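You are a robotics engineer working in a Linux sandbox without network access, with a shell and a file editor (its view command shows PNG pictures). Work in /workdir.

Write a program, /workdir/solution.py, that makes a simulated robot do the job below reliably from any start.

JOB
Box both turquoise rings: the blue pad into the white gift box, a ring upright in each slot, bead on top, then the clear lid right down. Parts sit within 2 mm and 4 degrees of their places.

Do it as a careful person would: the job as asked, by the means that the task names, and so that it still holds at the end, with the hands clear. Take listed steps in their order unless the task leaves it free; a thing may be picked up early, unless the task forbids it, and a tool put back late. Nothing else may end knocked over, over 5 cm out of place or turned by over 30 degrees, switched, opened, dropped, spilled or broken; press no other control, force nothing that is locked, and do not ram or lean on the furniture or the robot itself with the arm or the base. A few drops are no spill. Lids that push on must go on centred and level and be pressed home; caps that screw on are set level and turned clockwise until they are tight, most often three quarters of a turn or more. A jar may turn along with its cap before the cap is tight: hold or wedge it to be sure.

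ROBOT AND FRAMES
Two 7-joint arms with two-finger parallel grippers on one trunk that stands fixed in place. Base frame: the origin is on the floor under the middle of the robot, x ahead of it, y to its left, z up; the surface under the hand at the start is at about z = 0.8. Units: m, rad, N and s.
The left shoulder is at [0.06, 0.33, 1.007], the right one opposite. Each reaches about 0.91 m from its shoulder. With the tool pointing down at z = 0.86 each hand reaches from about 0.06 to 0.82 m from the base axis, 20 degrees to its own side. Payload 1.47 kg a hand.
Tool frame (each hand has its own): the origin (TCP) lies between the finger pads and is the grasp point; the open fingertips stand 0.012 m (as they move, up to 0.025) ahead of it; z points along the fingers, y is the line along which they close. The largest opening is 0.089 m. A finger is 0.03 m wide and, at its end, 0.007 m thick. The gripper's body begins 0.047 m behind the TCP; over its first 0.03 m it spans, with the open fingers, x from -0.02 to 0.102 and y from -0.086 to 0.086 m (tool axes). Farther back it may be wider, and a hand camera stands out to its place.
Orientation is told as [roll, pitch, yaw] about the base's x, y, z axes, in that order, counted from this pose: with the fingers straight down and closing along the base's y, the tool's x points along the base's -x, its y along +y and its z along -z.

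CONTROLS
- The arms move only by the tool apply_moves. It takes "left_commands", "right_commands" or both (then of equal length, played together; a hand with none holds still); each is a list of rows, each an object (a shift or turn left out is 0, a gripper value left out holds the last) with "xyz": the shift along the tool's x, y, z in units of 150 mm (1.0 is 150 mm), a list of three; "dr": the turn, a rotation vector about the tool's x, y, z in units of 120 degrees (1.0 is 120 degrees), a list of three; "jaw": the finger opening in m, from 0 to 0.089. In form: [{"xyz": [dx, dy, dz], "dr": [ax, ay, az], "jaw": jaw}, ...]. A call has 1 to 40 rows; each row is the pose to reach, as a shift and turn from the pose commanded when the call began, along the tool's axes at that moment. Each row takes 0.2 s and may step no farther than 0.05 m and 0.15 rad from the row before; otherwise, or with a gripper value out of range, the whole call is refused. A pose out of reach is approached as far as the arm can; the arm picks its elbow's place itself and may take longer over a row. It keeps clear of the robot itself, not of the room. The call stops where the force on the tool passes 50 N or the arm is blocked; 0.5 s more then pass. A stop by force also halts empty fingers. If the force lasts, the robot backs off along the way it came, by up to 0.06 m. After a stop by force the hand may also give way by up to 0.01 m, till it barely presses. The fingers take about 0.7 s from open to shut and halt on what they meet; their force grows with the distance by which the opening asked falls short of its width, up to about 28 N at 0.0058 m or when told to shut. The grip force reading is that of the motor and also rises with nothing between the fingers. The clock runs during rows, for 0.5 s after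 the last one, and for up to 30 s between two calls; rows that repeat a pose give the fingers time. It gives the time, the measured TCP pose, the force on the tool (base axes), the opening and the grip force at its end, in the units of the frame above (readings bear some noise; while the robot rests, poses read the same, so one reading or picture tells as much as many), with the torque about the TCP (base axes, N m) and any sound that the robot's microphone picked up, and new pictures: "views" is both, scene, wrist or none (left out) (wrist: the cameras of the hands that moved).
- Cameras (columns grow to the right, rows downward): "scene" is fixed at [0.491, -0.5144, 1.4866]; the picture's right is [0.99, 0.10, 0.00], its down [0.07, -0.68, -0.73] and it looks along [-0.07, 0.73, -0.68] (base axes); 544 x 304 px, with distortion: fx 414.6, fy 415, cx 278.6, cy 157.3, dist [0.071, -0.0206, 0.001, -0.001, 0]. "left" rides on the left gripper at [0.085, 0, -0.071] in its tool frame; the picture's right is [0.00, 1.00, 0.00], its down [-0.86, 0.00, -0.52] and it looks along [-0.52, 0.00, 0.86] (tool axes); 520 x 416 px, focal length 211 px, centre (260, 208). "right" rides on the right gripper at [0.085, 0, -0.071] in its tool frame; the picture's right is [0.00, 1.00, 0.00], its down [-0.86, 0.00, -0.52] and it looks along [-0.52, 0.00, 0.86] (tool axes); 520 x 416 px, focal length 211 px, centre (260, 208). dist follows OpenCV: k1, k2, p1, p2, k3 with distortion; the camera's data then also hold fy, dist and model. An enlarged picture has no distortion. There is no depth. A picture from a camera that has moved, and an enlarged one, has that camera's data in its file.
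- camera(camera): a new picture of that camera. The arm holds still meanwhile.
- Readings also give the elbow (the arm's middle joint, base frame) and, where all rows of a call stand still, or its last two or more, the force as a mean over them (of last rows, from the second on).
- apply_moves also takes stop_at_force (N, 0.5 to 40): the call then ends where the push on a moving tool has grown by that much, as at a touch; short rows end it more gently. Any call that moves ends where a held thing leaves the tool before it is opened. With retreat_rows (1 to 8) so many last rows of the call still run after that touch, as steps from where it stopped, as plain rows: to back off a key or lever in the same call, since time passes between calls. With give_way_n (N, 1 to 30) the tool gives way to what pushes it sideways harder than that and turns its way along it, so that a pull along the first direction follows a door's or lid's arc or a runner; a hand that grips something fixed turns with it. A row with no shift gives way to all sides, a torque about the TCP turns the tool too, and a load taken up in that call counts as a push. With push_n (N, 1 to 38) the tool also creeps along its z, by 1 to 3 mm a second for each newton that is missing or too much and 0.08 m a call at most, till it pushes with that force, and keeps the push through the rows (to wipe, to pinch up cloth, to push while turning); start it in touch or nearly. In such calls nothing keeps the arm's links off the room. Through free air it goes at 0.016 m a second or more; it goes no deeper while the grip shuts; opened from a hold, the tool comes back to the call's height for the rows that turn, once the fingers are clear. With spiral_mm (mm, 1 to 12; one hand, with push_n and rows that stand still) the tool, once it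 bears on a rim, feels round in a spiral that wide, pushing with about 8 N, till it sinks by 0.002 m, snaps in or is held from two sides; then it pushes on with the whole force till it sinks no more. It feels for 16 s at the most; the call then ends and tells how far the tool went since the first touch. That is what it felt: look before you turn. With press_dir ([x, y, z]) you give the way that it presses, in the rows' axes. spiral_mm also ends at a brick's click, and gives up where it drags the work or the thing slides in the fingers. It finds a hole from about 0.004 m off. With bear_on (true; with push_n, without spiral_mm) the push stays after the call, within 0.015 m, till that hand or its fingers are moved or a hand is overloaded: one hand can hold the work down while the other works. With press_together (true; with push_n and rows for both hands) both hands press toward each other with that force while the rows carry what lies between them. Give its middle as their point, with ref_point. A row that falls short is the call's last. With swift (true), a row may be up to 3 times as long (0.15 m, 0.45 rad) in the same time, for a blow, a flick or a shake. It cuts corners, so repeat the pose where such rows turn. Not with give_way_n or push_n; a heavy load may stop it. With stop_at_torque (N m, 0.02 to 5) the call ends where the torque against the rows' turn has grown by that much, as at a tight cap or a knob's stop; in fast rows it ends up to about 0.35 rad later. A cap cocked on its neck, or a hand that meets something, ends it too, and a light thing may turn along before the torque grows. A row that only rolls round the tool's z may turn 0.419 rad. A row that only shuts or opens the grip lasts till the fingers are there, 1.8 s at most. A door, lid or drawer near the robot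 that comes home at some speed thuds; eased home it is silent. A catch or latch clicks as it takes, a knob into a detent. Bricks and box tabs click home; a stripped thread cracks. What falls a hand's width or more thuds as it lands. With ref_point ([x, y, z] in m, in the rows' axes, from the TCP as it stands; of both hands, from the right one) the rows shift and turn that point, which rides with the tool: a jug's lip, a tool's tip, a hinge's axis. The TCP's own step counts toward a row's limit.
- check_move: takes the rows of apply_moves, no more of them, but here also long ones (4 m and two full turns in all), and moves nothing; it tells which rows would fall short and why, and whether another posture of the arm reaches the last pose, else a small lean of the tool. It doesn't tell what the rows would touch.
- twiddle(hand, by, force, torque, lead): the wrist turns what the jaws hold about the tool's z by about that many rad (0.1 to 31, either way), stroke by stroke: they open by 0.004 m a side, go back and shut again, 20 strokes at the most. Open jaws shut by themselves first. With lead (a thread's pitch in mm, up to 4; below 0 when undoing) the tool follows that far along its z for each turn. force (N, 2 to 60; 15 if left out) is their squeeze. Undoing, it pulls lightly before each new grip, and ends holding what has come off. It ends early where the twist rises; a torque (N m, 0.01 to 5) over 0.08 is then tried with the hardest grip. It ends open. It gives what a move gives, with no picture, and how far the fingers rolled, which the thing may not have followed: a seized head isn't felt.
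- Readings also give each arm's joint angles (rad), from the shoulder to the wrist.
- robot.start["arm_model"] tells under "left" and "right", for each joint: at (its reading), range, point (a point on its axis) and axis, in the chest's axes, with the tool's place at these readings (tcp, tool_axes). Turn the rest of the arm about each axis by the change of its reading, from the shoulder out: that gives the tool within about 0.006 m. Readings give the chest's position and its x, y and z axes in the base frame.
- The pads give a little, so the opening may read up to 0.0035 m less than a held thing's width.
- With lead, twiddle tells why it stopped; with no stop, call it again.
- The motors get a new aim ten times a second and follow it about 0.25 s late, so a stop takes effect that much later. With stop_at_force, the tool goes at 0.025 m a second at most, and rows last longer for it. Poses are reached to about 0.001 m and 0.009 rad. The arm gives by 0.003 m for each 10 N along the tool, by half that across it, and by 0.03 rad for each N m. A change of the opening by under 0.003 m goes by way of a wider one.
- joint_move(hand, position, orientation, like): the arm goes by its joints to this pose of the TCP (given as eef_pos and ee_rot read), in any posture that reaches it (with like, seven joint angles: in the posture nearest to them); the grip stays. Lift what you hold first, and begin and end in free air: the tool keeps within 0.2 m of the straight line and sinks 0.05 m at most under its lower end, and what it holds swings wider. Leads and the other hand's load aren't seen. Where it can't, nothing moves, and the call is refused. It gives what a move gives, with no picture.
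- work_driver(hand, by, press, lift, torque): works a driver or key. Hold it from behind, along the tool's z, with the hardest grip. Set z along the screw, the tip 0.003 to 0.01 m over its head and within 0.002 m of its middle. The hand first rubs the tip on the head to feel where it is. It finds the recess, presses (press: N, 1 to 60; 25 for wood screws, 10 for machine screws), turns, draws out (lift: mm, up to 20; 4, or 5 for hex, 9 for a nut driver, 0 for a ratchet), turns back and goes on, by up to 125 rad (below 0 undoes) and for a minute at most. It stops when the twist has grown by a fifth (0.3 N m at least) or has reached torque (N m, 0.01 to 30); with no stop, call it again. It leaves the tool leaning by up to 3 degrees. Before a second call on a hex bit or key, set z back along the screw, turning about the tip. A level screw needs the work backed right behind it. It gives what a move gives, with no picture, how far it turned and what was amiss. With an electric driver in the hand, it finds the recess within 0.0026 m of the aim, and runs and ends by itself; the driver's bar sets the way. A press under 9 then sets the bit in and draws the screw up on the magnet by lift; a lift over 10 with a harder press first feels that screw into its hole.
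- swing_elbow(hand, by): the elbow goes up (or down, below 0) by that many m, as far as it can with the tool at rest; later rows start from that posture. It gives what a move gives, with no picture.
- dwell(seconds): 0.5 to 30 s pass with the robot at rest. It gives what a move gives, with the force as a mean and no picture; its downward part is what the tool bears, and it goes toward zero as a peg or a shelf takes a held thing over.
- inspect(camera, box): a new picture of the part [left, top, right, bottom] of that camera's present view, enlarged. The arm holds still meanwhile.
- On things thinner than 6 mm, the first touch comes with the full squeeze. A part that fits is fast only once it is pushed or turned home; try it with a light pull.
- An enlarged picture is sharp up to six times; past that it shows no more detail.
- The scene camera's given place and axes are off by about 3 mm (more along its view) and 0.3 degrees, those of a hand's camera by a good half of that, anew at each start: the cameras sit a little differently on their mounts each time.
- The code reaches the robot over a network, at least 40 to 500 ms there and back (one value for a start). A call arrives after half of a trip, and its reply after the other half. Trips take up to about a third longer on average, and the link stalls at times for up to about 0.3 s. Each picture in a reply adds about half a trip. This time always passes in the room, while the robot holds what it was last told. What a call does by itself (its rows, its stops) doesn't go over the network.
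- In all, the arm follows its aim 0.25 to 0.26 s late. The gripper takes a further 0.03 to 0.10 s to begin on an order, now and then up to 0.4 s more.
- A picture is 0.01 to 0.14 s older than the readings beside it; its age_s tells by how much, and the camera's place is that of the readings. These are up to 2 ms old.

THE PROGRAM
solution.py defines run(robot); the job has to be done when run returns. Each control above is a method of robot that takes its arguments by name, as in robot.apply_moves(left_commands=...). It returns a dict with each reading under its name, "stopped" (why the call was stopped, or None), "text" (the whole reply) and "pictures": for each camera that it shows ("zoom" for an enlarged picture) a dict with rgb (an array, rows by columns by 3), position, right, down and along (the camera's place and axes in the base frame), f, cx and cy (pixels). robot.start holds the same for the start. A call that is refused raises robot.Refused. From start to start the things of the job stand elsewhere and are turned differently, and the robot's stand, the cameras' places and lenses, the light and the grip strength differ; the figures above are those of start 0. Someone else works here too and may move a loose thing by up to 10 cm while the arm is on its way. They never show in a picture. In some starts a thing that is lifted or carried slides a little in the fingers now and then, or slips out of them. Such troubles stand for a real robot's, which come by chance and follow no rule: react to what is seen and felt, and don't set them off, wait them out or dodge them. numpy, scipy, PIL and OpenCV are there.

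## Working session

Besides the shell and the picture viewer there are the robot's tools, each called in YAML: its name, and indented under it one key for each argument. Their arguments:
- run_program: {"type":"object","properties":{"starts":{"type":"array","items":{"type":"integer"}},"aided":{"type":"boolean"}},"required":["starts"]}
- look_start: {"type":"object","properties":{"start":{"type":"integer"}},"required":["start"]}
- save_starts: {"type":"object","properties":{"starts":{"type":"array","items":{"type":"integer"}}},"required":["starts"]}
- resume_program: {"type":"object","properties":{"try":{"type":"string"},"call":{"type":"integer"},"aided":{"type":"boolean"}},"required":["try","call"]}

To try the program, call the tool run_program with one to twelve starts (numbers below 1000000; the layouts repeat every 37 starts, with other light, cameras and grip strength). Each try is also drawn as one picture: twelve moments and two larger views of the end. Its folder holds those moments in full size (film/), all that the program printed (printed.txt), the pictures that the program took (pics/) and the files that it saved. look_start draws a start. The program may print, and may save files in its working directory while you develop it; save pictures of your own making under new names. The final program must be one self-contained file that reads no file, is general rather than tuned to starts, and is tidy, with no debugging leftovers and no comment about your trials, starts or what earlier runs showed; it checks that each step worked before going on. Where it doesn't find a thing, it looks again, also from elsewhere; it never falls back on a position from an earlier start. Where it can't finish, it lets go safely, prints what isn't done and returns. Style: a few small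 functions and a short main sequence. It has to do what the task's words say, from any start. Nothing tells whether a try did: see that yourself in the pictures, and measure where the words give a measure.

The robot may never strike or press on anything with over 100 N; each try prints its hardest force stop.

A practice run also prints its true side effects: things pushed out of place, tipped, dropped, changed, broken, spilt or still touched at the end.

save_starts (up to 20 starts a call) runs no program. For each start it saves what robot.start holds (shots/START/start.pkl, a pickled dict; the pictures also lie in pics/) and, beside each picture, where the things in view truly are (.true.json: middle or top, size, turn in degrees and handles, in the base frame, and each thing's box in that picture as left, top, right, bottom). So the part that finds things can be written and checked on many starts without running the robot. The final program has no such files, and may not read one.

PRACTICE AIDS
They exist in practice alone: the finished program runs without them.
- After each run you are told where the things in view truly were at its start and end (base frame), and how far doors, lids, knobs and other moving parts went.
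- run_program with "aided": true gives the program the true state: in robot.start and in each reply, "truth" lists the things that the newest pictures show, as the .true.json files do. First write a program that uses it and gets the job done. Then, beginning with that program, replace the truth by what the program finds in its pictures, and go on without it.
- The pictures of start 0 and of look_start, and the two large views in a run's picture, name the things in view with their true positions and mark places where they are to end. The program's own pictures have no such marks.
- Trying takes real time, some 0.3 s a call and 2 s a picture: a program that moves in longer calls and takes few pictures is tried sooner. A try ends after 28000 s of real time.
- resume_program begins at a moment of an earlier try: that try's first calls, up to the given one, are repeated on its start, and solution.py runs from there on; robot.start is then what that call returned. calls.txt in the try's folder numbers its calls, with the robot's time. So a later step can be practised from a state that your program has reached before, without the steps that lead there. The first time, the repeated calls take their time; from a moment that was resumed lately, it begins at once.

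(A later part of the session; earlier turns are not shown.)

```bash
cd /workdir; cat src/a_geom.py src/c_arm.py
```

```text
"""Box two rings: the pad into the gift box, a ring into each slot, the lid on top.

Lengths are in mm and angles in degrees; a pose is a 4 x 4 matrix in the base frame.
Every part is found by fitting its outline to pictures from the hand cameras.
"""
from collections import Counter, namedtuple
from functools import cache
from heapq import heapify, heappop, heappush
from itertools import product

import cv2
import numpy as np
from numpy.linalg import inv, norm
from scipy.spatial.transform import Rotation

TABLE = 800.0


class Trouble(Exception):
    """A step did not work out; it can be tried again after a new look."""


# ---------------------------------------------------------------- poses

def shift(x=0.0, y=0.0, z=0.0):
    pose = np.eye(4)
    pose[:3, 3] = x, y, z
    return pose


def turn(x=0.0, y=0.0, z=0.0):
    """The turn by a rotation vector."""
    pose = np.eye(4)
    pose[:3, :3] = Rotation.from_rotvec([x, y, z], degrees=True).as_matrix()
    return pose


def turn_of(pose):
    return Rotation.from_matrix(pose[:3, :3]).as_rotvec(degrees=True)


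def moved(pose, points):
    return np.asarray(points, float) @ pose[:3, :3].T + pose[:3, 3]


def unit(vectors):
    return vectors / np.maximum(norm(vectors, axis=-1, keepdims=True), 1e-9)


def heading(pose):
    return np.degrees(np.arctan2(pose[1, 0], pose[0, 0]))


def tilt(pose):
    return np.degrees(np.arccos(np.clip(pose[2, 2], -1, 1)))


def levelled(pose):
    return shift(*pose[:3, 3]) @ turn(z=heading(pose))


def gap(a, b):
    """Distance and angle between two poses."""
    step = inv(a) @ b
    return norm(step[:3, 3]), norm(turn_of(step))


def alike(a, b, distance=5.0, angle=6.0):
    return all(np.less(gap(a, b), (distance, angle)))


# ---------------------------------------------------------------- shapes

def cuboid(x, y, z):
    """Lowest and highest corner, from three ranges; a number stands for plus and minus."""
    return np.array([(-r, r) if np.isscalar(r) else sorted(r) for r in (x, y, z)], float).T


def corners(solid):
    return np.array(list(product(*solid.T)))


def walls(inner, outer, top):
    ranges = [(inner, outer), (-inner, -outer)]
    return ([cuboid(r, outer, (0, top)) for r in ranges]
            + [cuboid(outer, r, (0, top)) for r in ranges])


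def rectangle(x, y, z, y0=0.0):
    ends = [(x, y0 + y, z), (-x, y0 + y, z), (-x, y0 - y, z), (x, y0 - y, z)]
    return list(zip(ends, ends[1:] + ends[:1]))


def wireframe(x, y, top):
    posts = [((a, b, 0), (a, b, top)) for a in (x, -x) for b in (y, -y)]
    return rectangle(x, y, 0) + rectangle(x, y, top) + posts


def surface(solids, spacing=4.0):
    """Points spread over the faces of solids."""
    points = []
    for solid in solids:
        grid = np.array(list(product(*(np.linspace(low, high, int((high - low) / spacing) + 2)
                                       for low, high in solid.T))))
        points.append(grid[((grid == solid[0]) | (grid == solid[1])).any(1)])
    return np.vstack(points)


def along_lines(lines, spacing):
    """Evenly spaced points on line segments, and the lines' directions there."""
    points, directions = [], []
    for start, end in np.array(lines, float):
        count = max(2, round(norm(end - start) / spacing))
        points += list(start + np.outer((np.arange(count) + 1) / (count + 1), end - start))
        directions += [unit(end - start)] * count
    return np.array(points), np.array(directions)


def hidden(points, eye, solids):
    """Which points cannot be seen from the eye because a solid is in between."""
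    covered = np.zeros(len(points), bool)
    rays = eye - points + 1e-9
    for low, high in solids:
        a, b = (low + 0.2 - points) / rays, (high - 0.2 - points) / rays
        enter, leave = np.minimum(a, b).max(1), np.maximum(a, b).min(1)
        covered |= (enter < leave) & (leave > 0) & (enter < 1)
    return covered


class Block:
    """A part with straight edges; its origin is the middle of its foot.

    It looks the same after a turn by `period`. A part that is carried may also stand `raised`
    above the table, in the box.
    """

    def __init__(self, solids, lines, cue, period, raised=None, clear=False):
        self.solids, self.cue, self.period = solids, cue, period
        self.raised, self.clear = raised, clear
        self.points, self.directions = along_lines(lines, 3.0)
        self.corners = np.vstack([corners(solid) for solid in solids])
        self.half, self.height = self.corners.max(0)[:2], self.corners[:, 2].max()
        self.middle = np.array([0, 0, self.height / 2])
        self.radius = norm(self.corners - self.middle, axis=1).max()
        self.skin = surface([cuboid(*self.half + 0.3, (0, self.height + 0.3))])
        rims, _ = along_lines(wireframe(*self.half, self.height), self.radius / 4)
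        self.rims = rims - self.middle
        self.outward = np.sign(self.rims) * np.isclose(abs(self.rims), abs(self.rims).max(0))

    def turned_like(self, pose, other):
        """Of the poses that look like this one, the one turned least from another."""
        twins = [pose @ turn(z=yaw) for yaw in range(0, 360, self.period)]
        return min(twins, key=lambda pose: gap(pose, other)[1])

    def outline(self, eye, view):
        """Edge points and directions seen from the eye, by the colour cue that shows them."""
        seen = ~hidden(self.points, eye, self.solids)
        return [("colour", self.points[seen], self.directions[seen])]


def support(normals, half, power):
    """The points of a rounded cushion at which it has these outward normals."""
    dual = power / (power - 1)
    size = np.abs(normals * half) + 1e-9
    scale = (size ** dual).sum(-1, keepdims=True) ** (1 / power)
    return half * np.sign(normals) * size ** (dual - 1) / scale


class Ring:
    """The origin is the middle of the band, y goes through the hole, z points at the bead."""

    band_radius, wire = 9.2, 0.95
    bead, bead_half, bead_power = np.array([0, 0, 12.8]), np.array([7.45, 5.5, 2.6]), 2.8
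    solids = [cuboid(9.8, 1.5, 9.8), cuboid(7.5, 5.5, (9.8, 16))]
    skin = surface(solids)
    middle, radius, clear = np.array([0, 0, 3.0]), 15.0, False

    def band(self, count):
        """Points on the middle line of the band, its directions and its half section there.

        The band is a coil of wire, three turns wide at the foot and four toward the bead.
        """
        angle = np.linspace(-140, 140, count)
        fourth = np.sign(angle) * (abs(angle) > 85)
        sin, cos = np.sin(np.radians(angle)), np.cos(np.radians(angle))
        line = -np.c_[self.band_radius * sin, self.wire * (fourth / 2 - angle / 360),
                      self.band_radius * cos]
        half = self.wire * np.c_[np.full(count, 0.6), (3 + abs(fourth)) / 2]
        return line, np.c_[-cos, np.zeros(count), sin], half

    def outline(self, eye, view):
        sight = unit(eye - self.bead)
        first = unit(np.cross(sight, [0.3, 0.5, 0.8]))
        angle = np.linspace(0, 2 * np.pi, 40, endpoint=False)[:, None]
        normals = np.cos(angle) * first + np.sin(angle) * np.cross(sight, first)
        bead = self.bead + support(normals, self.bead_half, self.bead_power)
        line, directions, half = self.band(36)
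        across = unit(np.cross(directions, eye - line))
        section = support(np.c_[(across * unit(line)).sum(1), across[:, 1]], half, 3.0)
        edge = section[:, :1] * unit(line) + section[:, 1:] * [0, 1, 0]
        band, directions = np.vstack([line + edge, line - edge]), np.vstack([directions] * 2)
        if abs(sight[1]) < 0.5:    # seen edge-on, the band shows its ends too
            end = unit(np.cross([0, 1, 0], eye)) * (self.band_radius + self.wire / 2)
            ends = [side * end + (0, y, 0) for side in (1, -1) for y in np.linspace(-1, 1, 5)]
            band, directions = np.vstack([band, ends]), np.vstack([directions, [(0, 1, 0)] * 10])
        seen = ~hidden(band, eye, [cuboid(7.8, 5.8, (9.5, 15.5))])
        return [("turquoise", bead, np.cross(sight, normals)),
                ("colour", band[seen], directions[seen])]


def fingertip(opening):
    """How far the fingertips stand ahead of the TCP; the fingers swing on links."""
    return np.sqrt(55.0 ** 2 - (opening / 2 - 9.0) ** 2) - 29.9


def finger_solids(opening):
    tip, solids = fingertip(opening), []
    for side in (1, -1):
        face = side * opening / 2
        solids += [cuboid(15.5, (face, face + 7 * side), (tip - 40, tip)),
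                   cuboid(15.5, (face, face + 14 * side), (tip - 60, tip - 15))]
    return solids


class Fingers:
    """The outline of a hand's own fingers, by which its camera is calibrated."""

    clear = False

    def outline(self, eye, view):
        tip, lines = fingertip(view.opening) - 0.9, []
        for side in (1, -1):
            face, plate, back = side * (view.opening / 2 + np.array([0, 2.5, 6.93]))
            lines += [((15.85, plate, tip - 1.1), (15.85, back, tip - 1.1)),
                      ((15.85, back, tip - 1.1), (15.85, back, tip - 13)),
                      ((-14.45, face, tip - 4), (-14.45, face, tip - 33))]
            if view.opening > 40:
                lines += [((12, face, tip), (-12, face, tip))]
        return [("colour", *along_lines(lines, 1.0))]


PAD_SLOT, HOLDER_SLOT = 10.45, 20.9    # from the part's middle, along its y
SLOT_DEPTH, BOX_FLOOR, BOX_SHOULDER, BOX_RIM = 11.0, 3.8, 11.8, 18.4


def slot_lines(y, top):
    return rectangle(10.55, 2.45, top, y) + rectangle(10.55, 2.45, top, -y)


PAD = Block([cuboid(22.2, 22.2, (0, 19.4))],
            wireframe(22.2, 22.2, 19.4) + slot_lines(PAD_SLOT, 19.4), "navy", 180, BOX_FLOOR)
HOLDER = Block([cuboid(18.8, 41.6, (0, 17.8))],
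               wireframe(18.8, 41.6, 17.8) + slot_lines(HOLDER_SLOT, 17.8), "brown", 180)
BOX = Block([cuboid(28.8, 28.8, (0, BOX_FLOOR))] + walls(22.8, 28.8, BOX_SHOULDER)
            + walls(22.8, 25.4, BOX_RIM),
            wireframe(28.8, 28.8, BOX_SHOULDER) + rectangle(25.4, 25.4, BOX_RIM)
            + rectangle(22.8, 22.8, BOX_RIM), "blue", 90)
LID = Block([cuboid(28.8, 28.8, (0, 34.6))],
            wireframe(28.8, 28.8, 34.6), "haze", 90, BOX_SHOULDER, clear=True)
RING = Ring()


# ---------------------------------------------------------------- the arms

DOWN = np.diag([-1.0, 1.0, -1.0, 1.0])    # the tool with its fingers straight down
WIDE = 88.0                               # finger opening that clears the camera's view
CLEAR = TABLE + 46                        # no part that stands by itself is as high as this
STRETCH = 625.0                           # the farthest that a wrist gets from its shoulder
BODY = np.vstack([corners(solid) for solid in (
    cuboid(20, 75, (-47, -80)), cuboid(40, 65, (-80, -260)),
    cuboid((-52, -20), 18, (-78, -122)), cuboid((68, 100), 16, (-62, -100)))])


def lowest(pose, points):
    """The height of the lowest of these points, in a pose or a stack of them."""
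    return (pose[..., 2, :3] @ points.T).min(-1) + pose[..., 2, 3]


def finger_corners(opening):
    return np.vstack([corners(solid) for solid in finger_solids(opening)])


# A part in the fingers: its pose in the tool frame, its width, and the pose it was taken from.
Load = namedtuple("Load", "part held width origin")


class Arm:
    """One arm with its gripper and camera; skyline() is the height from which it moves freely."""

    def __init__(self, robot, side, skyline):
        self.robot, self.side, self.sign = robot, side, 1 if side == "left" else -1
        self.skyline = skyline
        self.shoulder = 1000 * np.array(robot.start["chest position"]) + [60, 330 * self.sign, 0]
        self.rest = shift(360, 300 * self.sign, TABLE + 250) @ turn(z=20 * self.sign) @ DOWN
        self.read(robot.start)
        self.aim, self.lens = self.pose, robot.start["pictures"][side]
        camera = shift(*1000 * np.array(self.lens["position"]))
        axes = np.array([self.lens[axis] for axis in ("right", "down", "along")]).T
        camera[:3, :3] = Rotation.from_matrix(axes).as_matrix()
        self.mount, self.calibrated = inv(self.pose) @ camera, False
        self.load = None

    def read(self, reply):
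        pose = shift(*1000 * np.array(reply[self.side + "_eef_pos"]))
        pose[:3, :3] = Rotation.from_euler("xyz", reply[self.side + "_ee_rot"]).as_matrix()
        self.pose, self.opening = pose @ DOWN, 1000 * reply[self.side + "_opening"]

    def bearing(self, place):
        return np.degrees(np.arctan2(*(place - self.shoulder).T[1::-1]))

    def twist(self, pose):
        """How far the wrist is turned from the arm's direction, in a pose or a stack of them."""
        yaw = np.arctan2(-pose[..., 1, 0] - pose[..., 0, 1], pose[..., 1, 1] - pose[..., 0, 0])
        return (self.sign * (np.degrees(yaw) - self.bearing(pose[..., :3, 3])) + 40) % 360 - 40

    def stretch(self, pose):
        """The distance from the shoulder to the wrist, in a pose or a stack of them."""
        axis = pose[..., :3, 2]
        flange = pose[..., :3, 3] - 247 * axis - self.shoulder
        across = flange - (flange * axis).sum(-1, keepdims=True) * axis
        return norm(flange - 76 * unit(across), axis=-1)

    def facing(self, place, twist):
        """A pose at a place with this twist, leaning outward as far as the reach demands."""
        ahead = shift(*place) @ turn(z=self.bearing(np.array(place)))
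        poses = [ahead @ turn(y=-lean) @ turn(z=self.sign * twist) @ DOWN
                 for lean in range(0, 36, 5)]
        return next((pose for pose in poses if self.stretch(pose) < STRETCH - 20), poses[-1])

    def path(self, start, goal, step, swing=7.5):
        """Poses along a straight line, turning the way that the wrist's range allows."""
        ends = []
        for pose in (start, goal):
            yaw = self.bearing(pose[:3, 3]) + self.sign * self.twist(pose)
            ends.append(np.r_[pose[:3, 3], yaw, turn_of(turn(z=-yaw) @ pose @ DOWN)])
        way = ends[1] - ends[0]
        count = max(norm(way[:3]) / step, (abs(way[3]) + norm(way[4:])) / swing)
        return [shift(*at[:3]) @ turn(z=at[3]) @ turn(*at[4:]) @ DOWN
                for at in np.linspace(*ends, int(count) + 2)[1:]]

    def commands(self, poses, **more):
        steps = [inv(self.aim) @ pose for pose in poses]
        return {self.side + "_commands": [
            dict(xyz=(step[:3, 3] / 150).tolist(), dr=(turn_of(step) / 120).tolist(), **more)
            for step in steps]}

    def reaches(self, poses):
        """Whether the robot expects to get through these poses in their order."""
        rows = [row for start, goal in zip([self.aim] + poses, poses)
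                for row in self.path(start, goal, 300, 60)]
        return "fall short" not in self.robot.check_move(**self.commands(rows))["text"]

    def play(self, poses, jaw=None, **options):
        """Run through poses in one call; tells if it was "stopped" or fell "short", or None."""
        more = {} if jaw is None else {"jaw": float(np.clip(jaw, 0, WIDE)) / 1000}
        reply = self.robot.apply_moves(**self.commands(poses, **more), **options)
        self.read(reply)
        short = "out of reach" in reply["text"]
        end = "stopped" if reply["stopped"] else "short" if short else None
        self.aim = self.pose if end else poses[-1]
        return end

    def follow(self, poses, jaw=None):
        """Run through poses in free air; tells whether the hand came to rest at the last."""
        poses = poses + poses[-1:] * 2
        for first in range(0, len(poses), 20):
            end = self.play(poses[first:first + 20], jaw)
            if end == "stopped":
                raise Trouble(f"the {self.side} hand met something or lost its load")
            if end:
                break
        miss = inv(poses[-1]) @ self.pose
        there = alike(poses[-1], self.pose, 2.5, 1.5)
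        share = 0.3 if there and not end else 1.0
        self.aim = poses[-1] @ shift(*share * miss[:3, 3]) @ turn(*share * turn_of(miss))
        return there

    def raise_elbow(self):
        """With the elbow on top, the joints stay far from their ends."""
        self.read(self.robot.swing_elbow(hand=self.side, by=0.3))

    def approach(self, goal, jaw=None, step=35.0):
        """Go straight to a goal, or as near to it as the arm gets."""
        for _ in range(3):
            if self.follow(self.path(self.aim, goal, step), jaw):
                return
            self.raise_elbow()

    def move(self, goal, jaw=None, step=35.0):
        self.approach(goal, jaw, step)
        if not alike(self.pose, goal, 6, 4):
            raise Trouble(f"the {self.side} hand did not get where it was sent")

    def above(self, pose):
        """The pose raised until the hand and its load clear everything on the bench."""
        points = [BODY, finger_corners(20)]
        if self.load:    # it may slide down in the fingers
            shape, up = self.load.part.shape, pose[2, :3]
            points.append(moved(self.load.held, shape.skin) - up * shape.radius / 4)
        return shift(z=max(0, self.skyline() - lowest(pose, np.vstack(points)))) @ pose

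    def travel(self, goal, jaw=None):
        """Rise, cross the bench and stop over a goal."""
        if self.above(self.aim)[2, 3] > self.aim[2, 3] + 2:
            self.move(self.above(self.aim), step=10)
        goal = self.above(goal)
        self.raise_elbow()
        there = self.follow([self.above(pose) for pose in self.path(self.aim, goal, 30)], jaw)
        self.raise_elbow()
        if not there:
            self.approach(goal, jaw)

    def settle(self, goal, tolerance):
        """Get the measured pose onto the goal; the arm ignores small steps, so it hops."""
        for attempt in range(10):
            miss = norm((goal - self.pose)[:3, 3] * [1, 1, 0.4])
            if miss < tolerance + 0.03 * attempt and gap(goal, self.pose)[1] < 0.7:
                return
            self.follow([shift(z=2.5) @ goal, goal])

    def feel(self, goal, force=3.0, step=1.0):
        """Go toward a goal until something pushes back; tells how far above it that was."""
        poses = self.path(self.aim, goal, max(step, gap(self.aim, goal)[0] / 37))
        ended = self.play(poses + [goal], stop_at_force=force)
        return self.pose[2, 3] - goal[2, 3] if ended else 0.0

    def grip(self, jaw):
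        self.play([self.aim] * 3, jaw)

    def holds(self, width):
        return -3.8 < self.opening - width < 2

    def look(self, point=None, radius=None):
        """The camera's whole view, or an enlarged one of a ball round a point."""
        camera = self.pose @ self.mount
        if point is None:
            picture = self.robot.camera(camera=self.side)["pictures"][self.side]
            return View(picture, camera, self.pose, self.opening)
        whole, size = View(self.lens, camera, self.pose, 0), np.array(self.lens["rgb"].shape[1::-1])
        half = size * np.clip(1.1 * radius * whole.scale(point) / size[1], 1 / 12, 0.5)
        corner = np.clip(whole.project(point) - half, 0, size - 2 * half)
        box = np.r_[corner.astype(int), corner.astype(int) + (2 * half).astype(int)].tolist()
        picture = self.robot.inspect(camera=self.side, box=box)["pictures"]["zoom"]
        return View(picture, camera, self.pose, self.opening)

    def calibrate(self):
        """Find where the camera really sits, from the outline of the hand's own fingers."""
        views = []
        for jaw in (20, 75):
            self.grip(jaw)
            view = self.look(moved(self.pose, [0, 0, 8]), 21 + 0.44 * jaw)
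            view.covers = []
            views.append(view)
        pose, quality = refine(Fingers(), self.pose, views, (4, 4, 4, 0.15, 0.15, 0.15),
                               reaches=(7, 5, 3, 1.5, 0.7, 0.5))
        if quality > 0.8:
            self.mount, self.calibrated = inv(pose) @ self.pose @ self.mount, True
```

```bash
cd /workdir; cat src/b_vision.py
```

```text
# ---------------------------------------------------------------- pictures and fits

def turquoise(rgb):
    red, green, blue = np.moveaxis(rgb, -1, 0)
    return (np.minimum(green, blue) - red) / (green + 20)


def blue(rgb):
    return np.log((rgb[..., 2] + 10) / (rgb[..., 0] + 10))


def navy(rgb):
    shade = rgb[..., 1] / np.percentile(rgb[..., 1], 85)
    return np.clip(3 - 5 * shade, 0, 1) * np.clip(blue(rgb) + 0.2, 0, 0.4)


CUES = {
    "colour": lambda rgb: rgb,
    "turquoise": lambda rgb: 200 * np.clip(turquoise(rgb), -0.1, 0.3),
    "blue": blue,
    "navy": navy,
    "haze": lambda rgb: blue(rgb) + 0.1 * np.log(270 - rgb[..., 0]),
    "brown": lambda rgb: np.log((rgb[..., 0] + 10) / (rgb[..., 1] + 10)),
}


def sample(image, pixels):
    """The image's values at sub-pixel places, given as rows x columns x 2."""
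    return cv2.remap(image, pixels.astype(np.float32), None, cv2.INTER_LINEAR,
                     borderMode=cv2.BORDER_REPLICATE)


class View:
    """A picture from a hand camera, with the poses of that camera and hand."""

    def __init__(self, picture, camera, tool, opening):
        self.rgb = cv2.GaussianBlur(picture["rgb"].astype(np.float32), (0, 0), 0.9)
        self.camera, self.tool, self.opening = camera, tool, opening
        self.eye, self.focal = camera[:3, 3], picture["f"]
        self.centre = np.array([picture["cx"], picture["cy"]]) - 0.5
        self.covers = [(tool, finger_solids(opening) + [cuboid(22, 50, (-130, -40))])]
        self.cues = {}

    def cue(self, name):
        if name not in self.cues:
            self.cues[name] = CUES[name](self.rgb)
        return self.cues[name]

    def project(self, points):
        local = (points - self.eye) @ self.camera[:3, :3]
        return local[..., :2] / local[..., 2:] * self.focal + self.centre

    def ray(self, pixel):
        return unit(self.camera[:3, :3] @ np.r_[(pixel - self.centre) / self.focal, 1])

    def at_height(self, pixel, z):
        ray = self.ray(pixel)
        return self.eye + ray * (z - self.eye[2]) / ray[2]

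    def scale(self, point):
        """Pixels per mm at a point."""
        return self.focal / ((point - self.eye) @ self.camera[:3, 2])

    def normals(self, points, directions):
        along = unit(self.project(points + 0.1 * directions) - self.project(points))
        return np.stack([-along[..., 1], along[..., 0]], -1)

    def shows(self, points, covers=(), clear=False):
        """Which points lie in the picture with nothing known in front, nor behind a clear part."""
        pixels = self.project(points)
        seen = ((pixels > 3) & (pixels < np.array(self.rgb.shape[1::-1]) - 4)).all(1)
        seen &= (points - self.eye) @ self.camera[:3, 2] > 0
        points = 2 * points - self.eye if clear else points
        for pose, solids in covers:
            back = inv(pose)
            seen &= ~hidden(moved(back, points), moved(back, self.eye), solids)
        return seen

    def tint(self, shape, covers, width):
        """A block's colour cue, blurred by so many pixels; unknown where others show through."""
        cue = cv2.GaussianBlur(self.cue(shape.cue), (0, 0), 0.5 * width)
        for pose, solids in covers if shape.clear else ():
            points = moved(pose, np.vstack([corners(solid) for solid in solids]))
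            if (self.scale(points) > 0).all():
                hull = cv2.convexHull(self.project(points).astype(np.int32))
                cv2.fillConvexPoly(cue, hull, np.nan)
        return cue

    def edges(self, cue, pixels, normals, reach):
        """Offsets along the normals to the best edges within reach, and their strengths."""
        steps = np.arange(-reach - 1, reach + 1.01, 0.5)
        line = pixels[:, None] + steps[:, None] * normals[:, None]
        aside = 2 * normals[:, None, ::-1] * [1, -1]
        profile = sum(np.atleast_3d(sample(self.cue(cue), line + k * aside)) for k in (-1, 0, 1))
        slope, steps = norm(profile[:, 2:] - profile[:, :-2], axis=2) / 3, steps[1:-1]
        before, at, after = slope[:, :-2], slope[:, 1:-1], slope[:, 2:]
        peaks = at * (at >= before) * (at >= after)
        top = np.argmax(peaks * np.exp(-(steps[1:-1] / reach) ** 2), 1)
        before, at, after, peak = (a[np.arange(len(top)), top] for a in (before, at, after, peaks))
        fine = 0.25 * (before - after) / np.minimum(before - 2 * at + after, -1e-6)
        return steps[1:-1][top] + np.clip(fine, -0.5, 0.5), peak


Fit = namedtuple("Fit", "pose quality")    # quality: the share of the outline that lies on edges
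SPREAD = 350.0    # how far from the others a part may lie


def best(fits):
    return max(fits, key=lambda fit: fit.quality, default=Fit(None, 0.0))


def edge_errors(shape, pose, view, covers, reach):
    """Per outline point: mm to the nearest edge, its weight, glare, and slopes by the pose."""
    scale, rows = view.scale(pose[:3, 3]), []
    for cue, local, directions in shape.outline(moved(inv(pose), view.eye), view):
        seen = view.shows(moved(pose, local), view.covers + covers, shape.clear)
        if not seen.any():
            continue
        local, points = local[seen], moved(pose, local[seen])
        pixels = view.project(points)
        normals = view.normals(points, directions[seen] @ pose[:3, :3].T)
        offsets, strengths = view.edges(cue, pixels, normals, max(2.0, reach * scale))
        by_shift = np.stack([((view.project(points + 0.01 * axis) - pixels) * normals).sum(1)
                             for axis in pose[:3, :3].T], 1) / (0.01 * scale)
        by_turn = np.radians(np.cross(local, by_shift))
        weights = np.clip(strengths / 3 - 0.3, 0, 1)
        glare = (sample(view.rgb, pixels[None])[0].min(1) > 248) & (weights <= 0.2)
        rows.append(np.c_[offsets / scale, weights, glare, by_shift, by_turn])
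    return np.vstack(rows or [np.zeros((0, 9))])


def refine(shape, guess, views, spread, covers=(), reaches=(1.5, 1.0, 0.7, 0.5, 0.5)):
    """The pose near a guess that lays the outline on the pictures' edges.

    spread tells how far the guess may be off along and about its own x, y and z.
    """
    pose, trust = guess, np.diag(0.3 / np.square(spread))
    for reach in np.repeat(reaches, 2):
        rows = np.vstack([edge_errors(shape, pose, view, list(covers), reach) for view in views])
        if len(rows) < 15:
            return Fit(guess, 0.0)
        (errors, weights, glare), slopes = rows[:, :3].T, rows[:, 3:]
        weighted = slopes.T * weights / (1 + (3 * errors / reach) ** 2)
        drift = inv(guess) @ pose
        pull = weighted @ errors - trust @ np.r_[drift[:3, 3], turn_of(drift)]
        step = np.linalg.solve(weighted @ slopes + trust, pull)
        pose = pose @ shift(*step[:3]) @ turn(*step[3:])
    on_edge = (weights > 0.2) & (np.abs(errors) < 0.35)
    return Fit(pose, np.average(on_edge, weights=1 - 0.6 * glare))


def silhouette(shape, pose, view):
    """Points round a block's outer contour in a view, and their directions."""
    points = moved(pose, shape.corners)
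    hull = points[cv2.convexHull(view.project(points).astype(np.float32), returnPoints=False)[:, 0]]
    return along_lines(list(zip(hull, np.roll(hull, -1, 0))), 4.0)


def contrast(inside, outside):
    """How surely a colour cue rises across a contour, from -1 to 1."""
    rise = np.nan_to_num(inside - outside)
    return rise / (np.abs(rise) + 0.08)


def scan(shape, view, guess, radius, covers=(), step=1.0):
    """The level pose near the guess at which a block's contour best shows its colour cue."""
    width = step * view.scale(guess[:3, 3])
    cue = view.tint(shape, covers, width)
    grid = np.arange(-radius, radius + 0.1, step)
    offsets = np.array(list(product(grid, grid, [0.0])))
    fits = [Fit(guess, -1.0)]
    for yaw in np.arange(0, 90 if np.ptp(shape.half) == 0 else 180, 3.0 * step):
        pose = levelled(guess) @ turn(z=yaw)
        points, directions = silhouette(shape, pose, view)
        seen = view.shows(points, view.covers + list(covers))
        if seen.mean() < 0.4:
            continue
        inward = width * view.normals(points[seen], directions[seen])
        pixels = view.project(points[seen] + offsets[:, None])
        scores = contrast(sample(cue, pixels + inward), sample(cue, pixels - inward)).mean(1)
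        fits.append(Fit(shift(*offsets[scores.argmax()]) @ pose, scores.max()))
    return best(fits)


def search(shape, view, covers, centre, spread):
    """The likeliest poses of a block in the part of a view round a centre, best first."""
    x, y = np.meshgrid(np.arange(320, 850, 4.0), np.arange(-450, 451, 4.0))
    grid = np.dstack([x, y, np.full_like(x, TABLE + shape.middle[2])])
    seen = view.shows(grid.reshape(-1, 3), view.covers + covers).reshape(x.shape)
    cue = sample(view.cue(shape.cue), view.project(grid))
    cue = np.where(seen, np.clip(cue - np.median(cue[seen]), 0, 0.4), 0).astype(np.float32)
    bump = cv2.GaussianBlur(cue, (0, 0), 3) - cv2.GaussianBlur(cue, (0, 0), 7)
    peaks = (bump == cv2.dilate(bump, np.ones((9, 9)))) & (bump > 0.01)
    peaks &= norm(grid - centre, axis=2) < spread
    spots = grid[peaks][np.argsort(-bump[peaks])[:20]]
    fits = [scan(shape, view, shift(*spot[:2], TABLE), 18, covers, step=3.0) for spot in spots]
    return [pose for pose, score in sorted(fits, key=lambda fit: -fit.quality) if score > 0.25]


def contour_scores(shape, middles, turns, view, cue, width):
    """How well a block's outer contour shows its colour cue, in each of many poses."""
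    sight = (view.eye - middles[:, None]) @ turns - shape.rims
    on_contour = (sight * shape.outward > 0).sum(2) == 1
    sides = [(shape.rims + side * shape.outward) @ turns.transpose(0, 2, 1) + middles[:, None]
             for side in (-width, width)]
    scores = contrast(*(sample(cue, view.project(points)) for points in sides))
    return np.average(scores, axis=1, weights=on_contour)


def tumbled(shape, guess, views, covers):
    """Likely poses of a block that lies anyhow near a guess: a crowd of poses climbs to them."""
    random, count = np.random.default_rng(0), 12000
    angles = random.uniform((0, -20, 0), (360, 110, 90), (count, 3)).clip(0, (360, 90, 90))
    angles[::2, 2] = 0    # most often it rests on a whole edge
    turns = Rotation.from_euler("ZYZ", angles, degrees=True).as_matrix()
    middles = moved(guess, shape.middle) + random.uniform(-30, 30, (count, 3))
    middles[:, 2] = TABLE - (turns[:, 2] @ shape.rims.T).min(1) + 40 * random.random(count) ** 3

    def scores(middles, turns):
        foot = middles[:, 2] + (turns[:, 2] @ shape.rims.T).min(1) - TABLE
        return -0.05 * abs(foot - foot.clip(-2, 40)) + sum(
            contour_scores(shape, middles, turns, *seen, width) for seen in zip(views, cues))

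    for width, count in (4, 240), (3, 120), (2, 60), (1.3, 30), (0.8, 10):
        cues = [view.tint(shape, covers, width * view.scale(guess[:3, 3])) for view in views]
        kept = np.argsort(-scores(middles, turns))[:count]
        for _ in range(8):
            steps = random.normal(0, 0.7 * width, (8 * count, 6))
            steps[:count] = 0
            middles = np.tile(middles[kept], (8, 1)) + steps[:, :3]
            swings = Rotation.from_rotvec(steps[:, 3:] / 30).as_matrix()
            turns = swings @ np.tile(turns[kept], (8, 1, 1))
            kept = scores(middles, turns).reshape(8, -1).argmax(0) * count + np.arange(count)
        middles, turns = middles[kept], turns[kept]
    poses = np.tile(np.eye(4), (count, 1, 1))
    poses[:, :3, :3], poses[:, :3, 3] = turns, middles
    return list(poses @ shift(*-shape.middle))


def stands_out(shape, pose, views, covers):
    """How well a block's colour cue sets it off, over as much of its contour as can show."""
    scores, count = [], 0
    for view in views:
        points, directions = silhouette(shape, pose, view)
        inward = view.scale(pose[:3, 3]) * view.normals(points, directions)
        pixels = view.project(points) + np.array([inward, -inward])
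        score = contrast(*sample(view.cue(shape.cue), pixels))
        if shape.clear:    # its faint tint cannot show where the picture is overexposed
            score = np.where(sample(view.rgb, pixels)[1].max(1) > 250, score.clip(0.4), score)
        scores += list(score[view.shows(points, view.covers + covers, shape.clear)])
        count += len(points)
    return sum(scores) / max(len(scores), (0.3 if shape.clear else 0.15) * count)


def refine_block(shape, guess, views, covers):
    """As refine, but a carried block must show its colour; the slots tell how a pad is turned."""
    if not shape.raised:
        return refine(shape, guess, views, (2, 2, 0.1, 0.1, 0.1, 3), covers)
    fit = refine(shape, guess, views, (2, 2, 2, 2, 2, 3), covers)
    if shape is PAD:
        across = refine(shape, fit.pose @ turn(z=90), views, (2, 2, 2, 2, 2, 3), covers)
        fit = across if across.quality > fit.quality + 0.04 else fit
    colour = stands_out(shape, fit.pose, views, covers)
    return Fit(fit.pose, fit.quality * np.clip(colour / 0.4, 0, 1))


def top_haze(pose, views, covers):
    """How hazy the lid's top looks in this pose, where it is not in line with its open side."""
    top = moved(pose, surface([cuboid(24, 24, (LID.height, LID.height))]))
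    covers = covers + [(pose, [cuboid(*LID.half, 1)])]
    hazes = np.hstack([sample(view.cue("haze"), view.project(top[None]))[0]
                       [view.shows(top, view.covers + covers, True)] for view in views])
    return np.median(hazes) if len(hazes) else np.nan


def right_way_up(shape, fit, views, covers):
    """A fit or the same upside down: a pad's top shows slots, and a lid's top is the hazier end."""
    flipped = fit.pose @ shift(z=shape.height) @ turn(x=180)
    if shape is LID:
        more = top_haze(flipped, views, covers) - top_haze(fit.pose, views, covers)
        wrong = more > 0 if np.isfinite(more) else tilt(flipped) < tilt(fit.pose)
        return Fit(flipped, fit.quality) if wrong else fit
    return max(fit, refine_block(shape, flipped, views, covers), key=lambda fit: fit.quality
               + 0.12 * any(moved(inv(fit.pose), view.eye)[2] > PAD.height + 20 for view in views))


def fit_block(shape, guess, views, covers, anyhow=False):
    """A block's pose: standing within 15 mm of a guess, or lying anyhow within twice that."""
    feet = [TABLE + 0.3, TABLE + 0.3 + (shape.raised or 0)]
    if not shape.raised:
        feet, guess = feet[:1], shift(*guess[:2, 3], feet[0]) @ turn(z=heading(guess))
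    fit = refine_block(shape, guess, views, covers)
    for foot in feet:
        if fit.quality < 0.9:
            level = scan(shape, views[-1], shift(z=foot - guess[2, 3]) @ guess, 15, covers).pose
            starts = [level] + [shift(*step, 0) @ level for step in product((-1.2, 1.2), repeat=2)]
            fit = best([fit] + [refine_block(shape, start, views, covers) for start in starts])
    if anyhow:
        starts = tumbled(shape, guess, views, covers) if fit.quality < 0.85 else []
        fit = best([fit] + [refine_block(shape, start, views, covers) for start in starts])
        fit = right_way_up(shape, fit, views, covers)
    return Fit(shape.turned_like(fit.pose, guess), fit.quality)


def beads_in(view, height):
    """The contours of the turquoise patches that have a bead's size at about this height."""
    _, green, blue = np.moveaxis(view.rgb, -1, 0)
    mask = ((turquoise(view.rgb) > 0.1) & (green > 45) & (green > 0.75 * blue)).astype(np.uint8)
    wire = 1 + 2 * int(1.75 * view.focal / (view.eye[2] - height))    # a band may cross the bead
    mask = cv2.morphologyEx(mask, cv2.MORPH_CLOSE, np.ones((wire, wire)))
    contours, _ = cv2.findContours(mask, cv2.RETR_EXTERNAL, cv2.CHAIN_APPROX_NONE)
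    hulls = [cv2.convexHull(contour)[:, 0].astype(np.float32) for contour in contours]
    sizes = [(cv2.contourArea(hull) + len(hull)) / view.scale(view.at_height(hull[0], height)) ** 2
             for hull in hulls]
    return [hull for hull, size in zip(hulls, sizes) if 25 < size < 300 and len(hull) > 2]


def middle_of(contour):
    moments = cv2.moments(contour)
    return np.array([moments["m10"], moments["m01"]]) / moments["m00"]


def meeting_point(views, pixels):
    """The point nearest to the rays through these pixels, and its largest miss."""
    sides = [np.eye(3) - np.outer(view.ray(pixel), view.ray(pixel))
             for view, pixel in zip(views, pixels)]
    point = np.linalg.solve(sum(sides), sum(side @ view.eye for side, view in zip(sides, views)))
    return point, max(norm(side @ (point - view.eye)) for side, view in zip(sides, views))


def ring_turns(slants, step=7.0):
    """Evenly spread orientations of a ring within a range of slants from upright."""
    angles = [(around, slant, spin - around)
              for slant in np.arange(*slants, step)
              for around in np.linspace(0, 360, 1 + int(360 / step * np.sin(np.radians(slant))),
                                        endpoint=False)
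              for spin in np.arange(0, 180, step)]
    return Rotation.from_euler("ZYZ", angles, degrees=True).as_matrix()


def ring_scores(view, contour, bead, turns):
    """How well each orientation about the bead explains the band's lines and the bead's shape."""
    scale = view.scale(bead)
    dx, dy = (cv2.Sobel(view.rgb, cv2.CV_32F, *order) / 8 for order in ((1, 0), (0, 1)))
    grain = np.dstack([(dx * dx - dy * dy).sum(2), 2 * (dx * dy).sum(2)])
    grain = grain / (norm(grain, axis=2, keepdims=True) + 25)
    grain = cv2.GaussianBlur(grain, (0, 0), 0.7 * scale)
    cv2.fillConvexPoly(grain, contour.astype(np.int32), (0, 0))
    line, directions, _ = RING.band(20)
    points = bead + (line - RING.bead) @ turns.transpose(0, 2, 1)
    x, y = np.moveaxis(view.normals(points, directions @ turns.transpose(0, 2, 1)), -1, 0)
    band = (sample(grain, view.project(points)) * np.stack([x * x - y * y, 2 * x * y], -1)).sum(2)
    sight, misfit = unit(bead - view.eye), 0.0
    rim = np.array([view.ray(pixel) for pixel in contour]) * norm(bead - view.eye)
    for angle in np.radians(np.arange(0, 180, 30)):
        across = unit(np.cross(sight, view.camera[:3, :2] @ [np.cos(angle), np.sin(angle)]))
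        local = across @ turns
        width = 2 * (support(local, RING.bead_half, RING.bead_power) * local).sum(1)
        misfit = misfit + np.abs(width - np.ptp(rim @ across)) / 6
    return band.mean(1) - 0.12 * misfit


def locate_bead(views, near, taken):
    """The bead nearest to a point, apart from those taken, and its contours in two views."""
    finds = []
    for contours in product(*(beads_in(view, near[2]) for view in views)):
        bead, miss = meeting_point(views, [middle_of(contour) for contour in contours])
        if miss < 2 and TABLE < bead[2] < TABLE + 65 and all(norm(bead - t) > 8 for t in taken):
            finds.append((bead, contours))
    return min(finds, key=lambda find: norm(find[0] - near), default=(None, None))


def at_rest(fit, views, covers):
    """The ring set exactly as it rests by itself on a level face, if the pictures agree."""
    for up in (0, 0, 1), (0, 0.988, 0.156), (0, -0.988, 0.156), (0, 0, -1):
        swing = np.degrees(np.cross(up, fit.pose[2, :3]))
        if fit.pose[2, :3] @ up > 0 and norm(swing) < 25:
            guess = fit.pose @ shift(*RING.bead) @ turn(*swing) @ shift(*-RING.bead)
            rested = refine(RING, guess, views, (1, 1, 1, *0.05 + 3 * np.round(np.abs(up))), covers)
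            if rested.quality > fit.quality - 0.08:
                return rested
    return fit


def fit_ring(views, near, taken, covers):
    """A ring's whole pose from views of it from two sides."""
    bead, contours = locate_bead(views, near, taken)
    if bead is None:
        return Fit(None, 0.0)
    fits = []
    for slants, count in ((0, 106), 5), ((131, 181), 2):
        turns = ring_turns(slants)
        sink = RING.bead[2] * turns[:, 2, 2] + RING.band_radius * norm(turns[:, 2, ::2], axis=1)
        turns = turns[bead[2] - sink > TABLE - 4]
        scores = sum(ring_scores(*seen, bead, turns) for seen in zip(views, contours))
        for _ in range(count):
            guess = shift(*bead)
            guess[:3, :3] = turns[scores.argmax()]
            fits.append(refine(RING, guess @ shift(*-RING.bead), views, (2, 2, 2, 6, 6, 6), covers))
            along_x, _, along_z = (turns * guess[:3, :3]).sum(1).T
            scores = np.where((along_z > 0.98) & (abs(along_x) > 0.97), -np.inf, scores)
    return at_rest(best(fits), views, covers)
```

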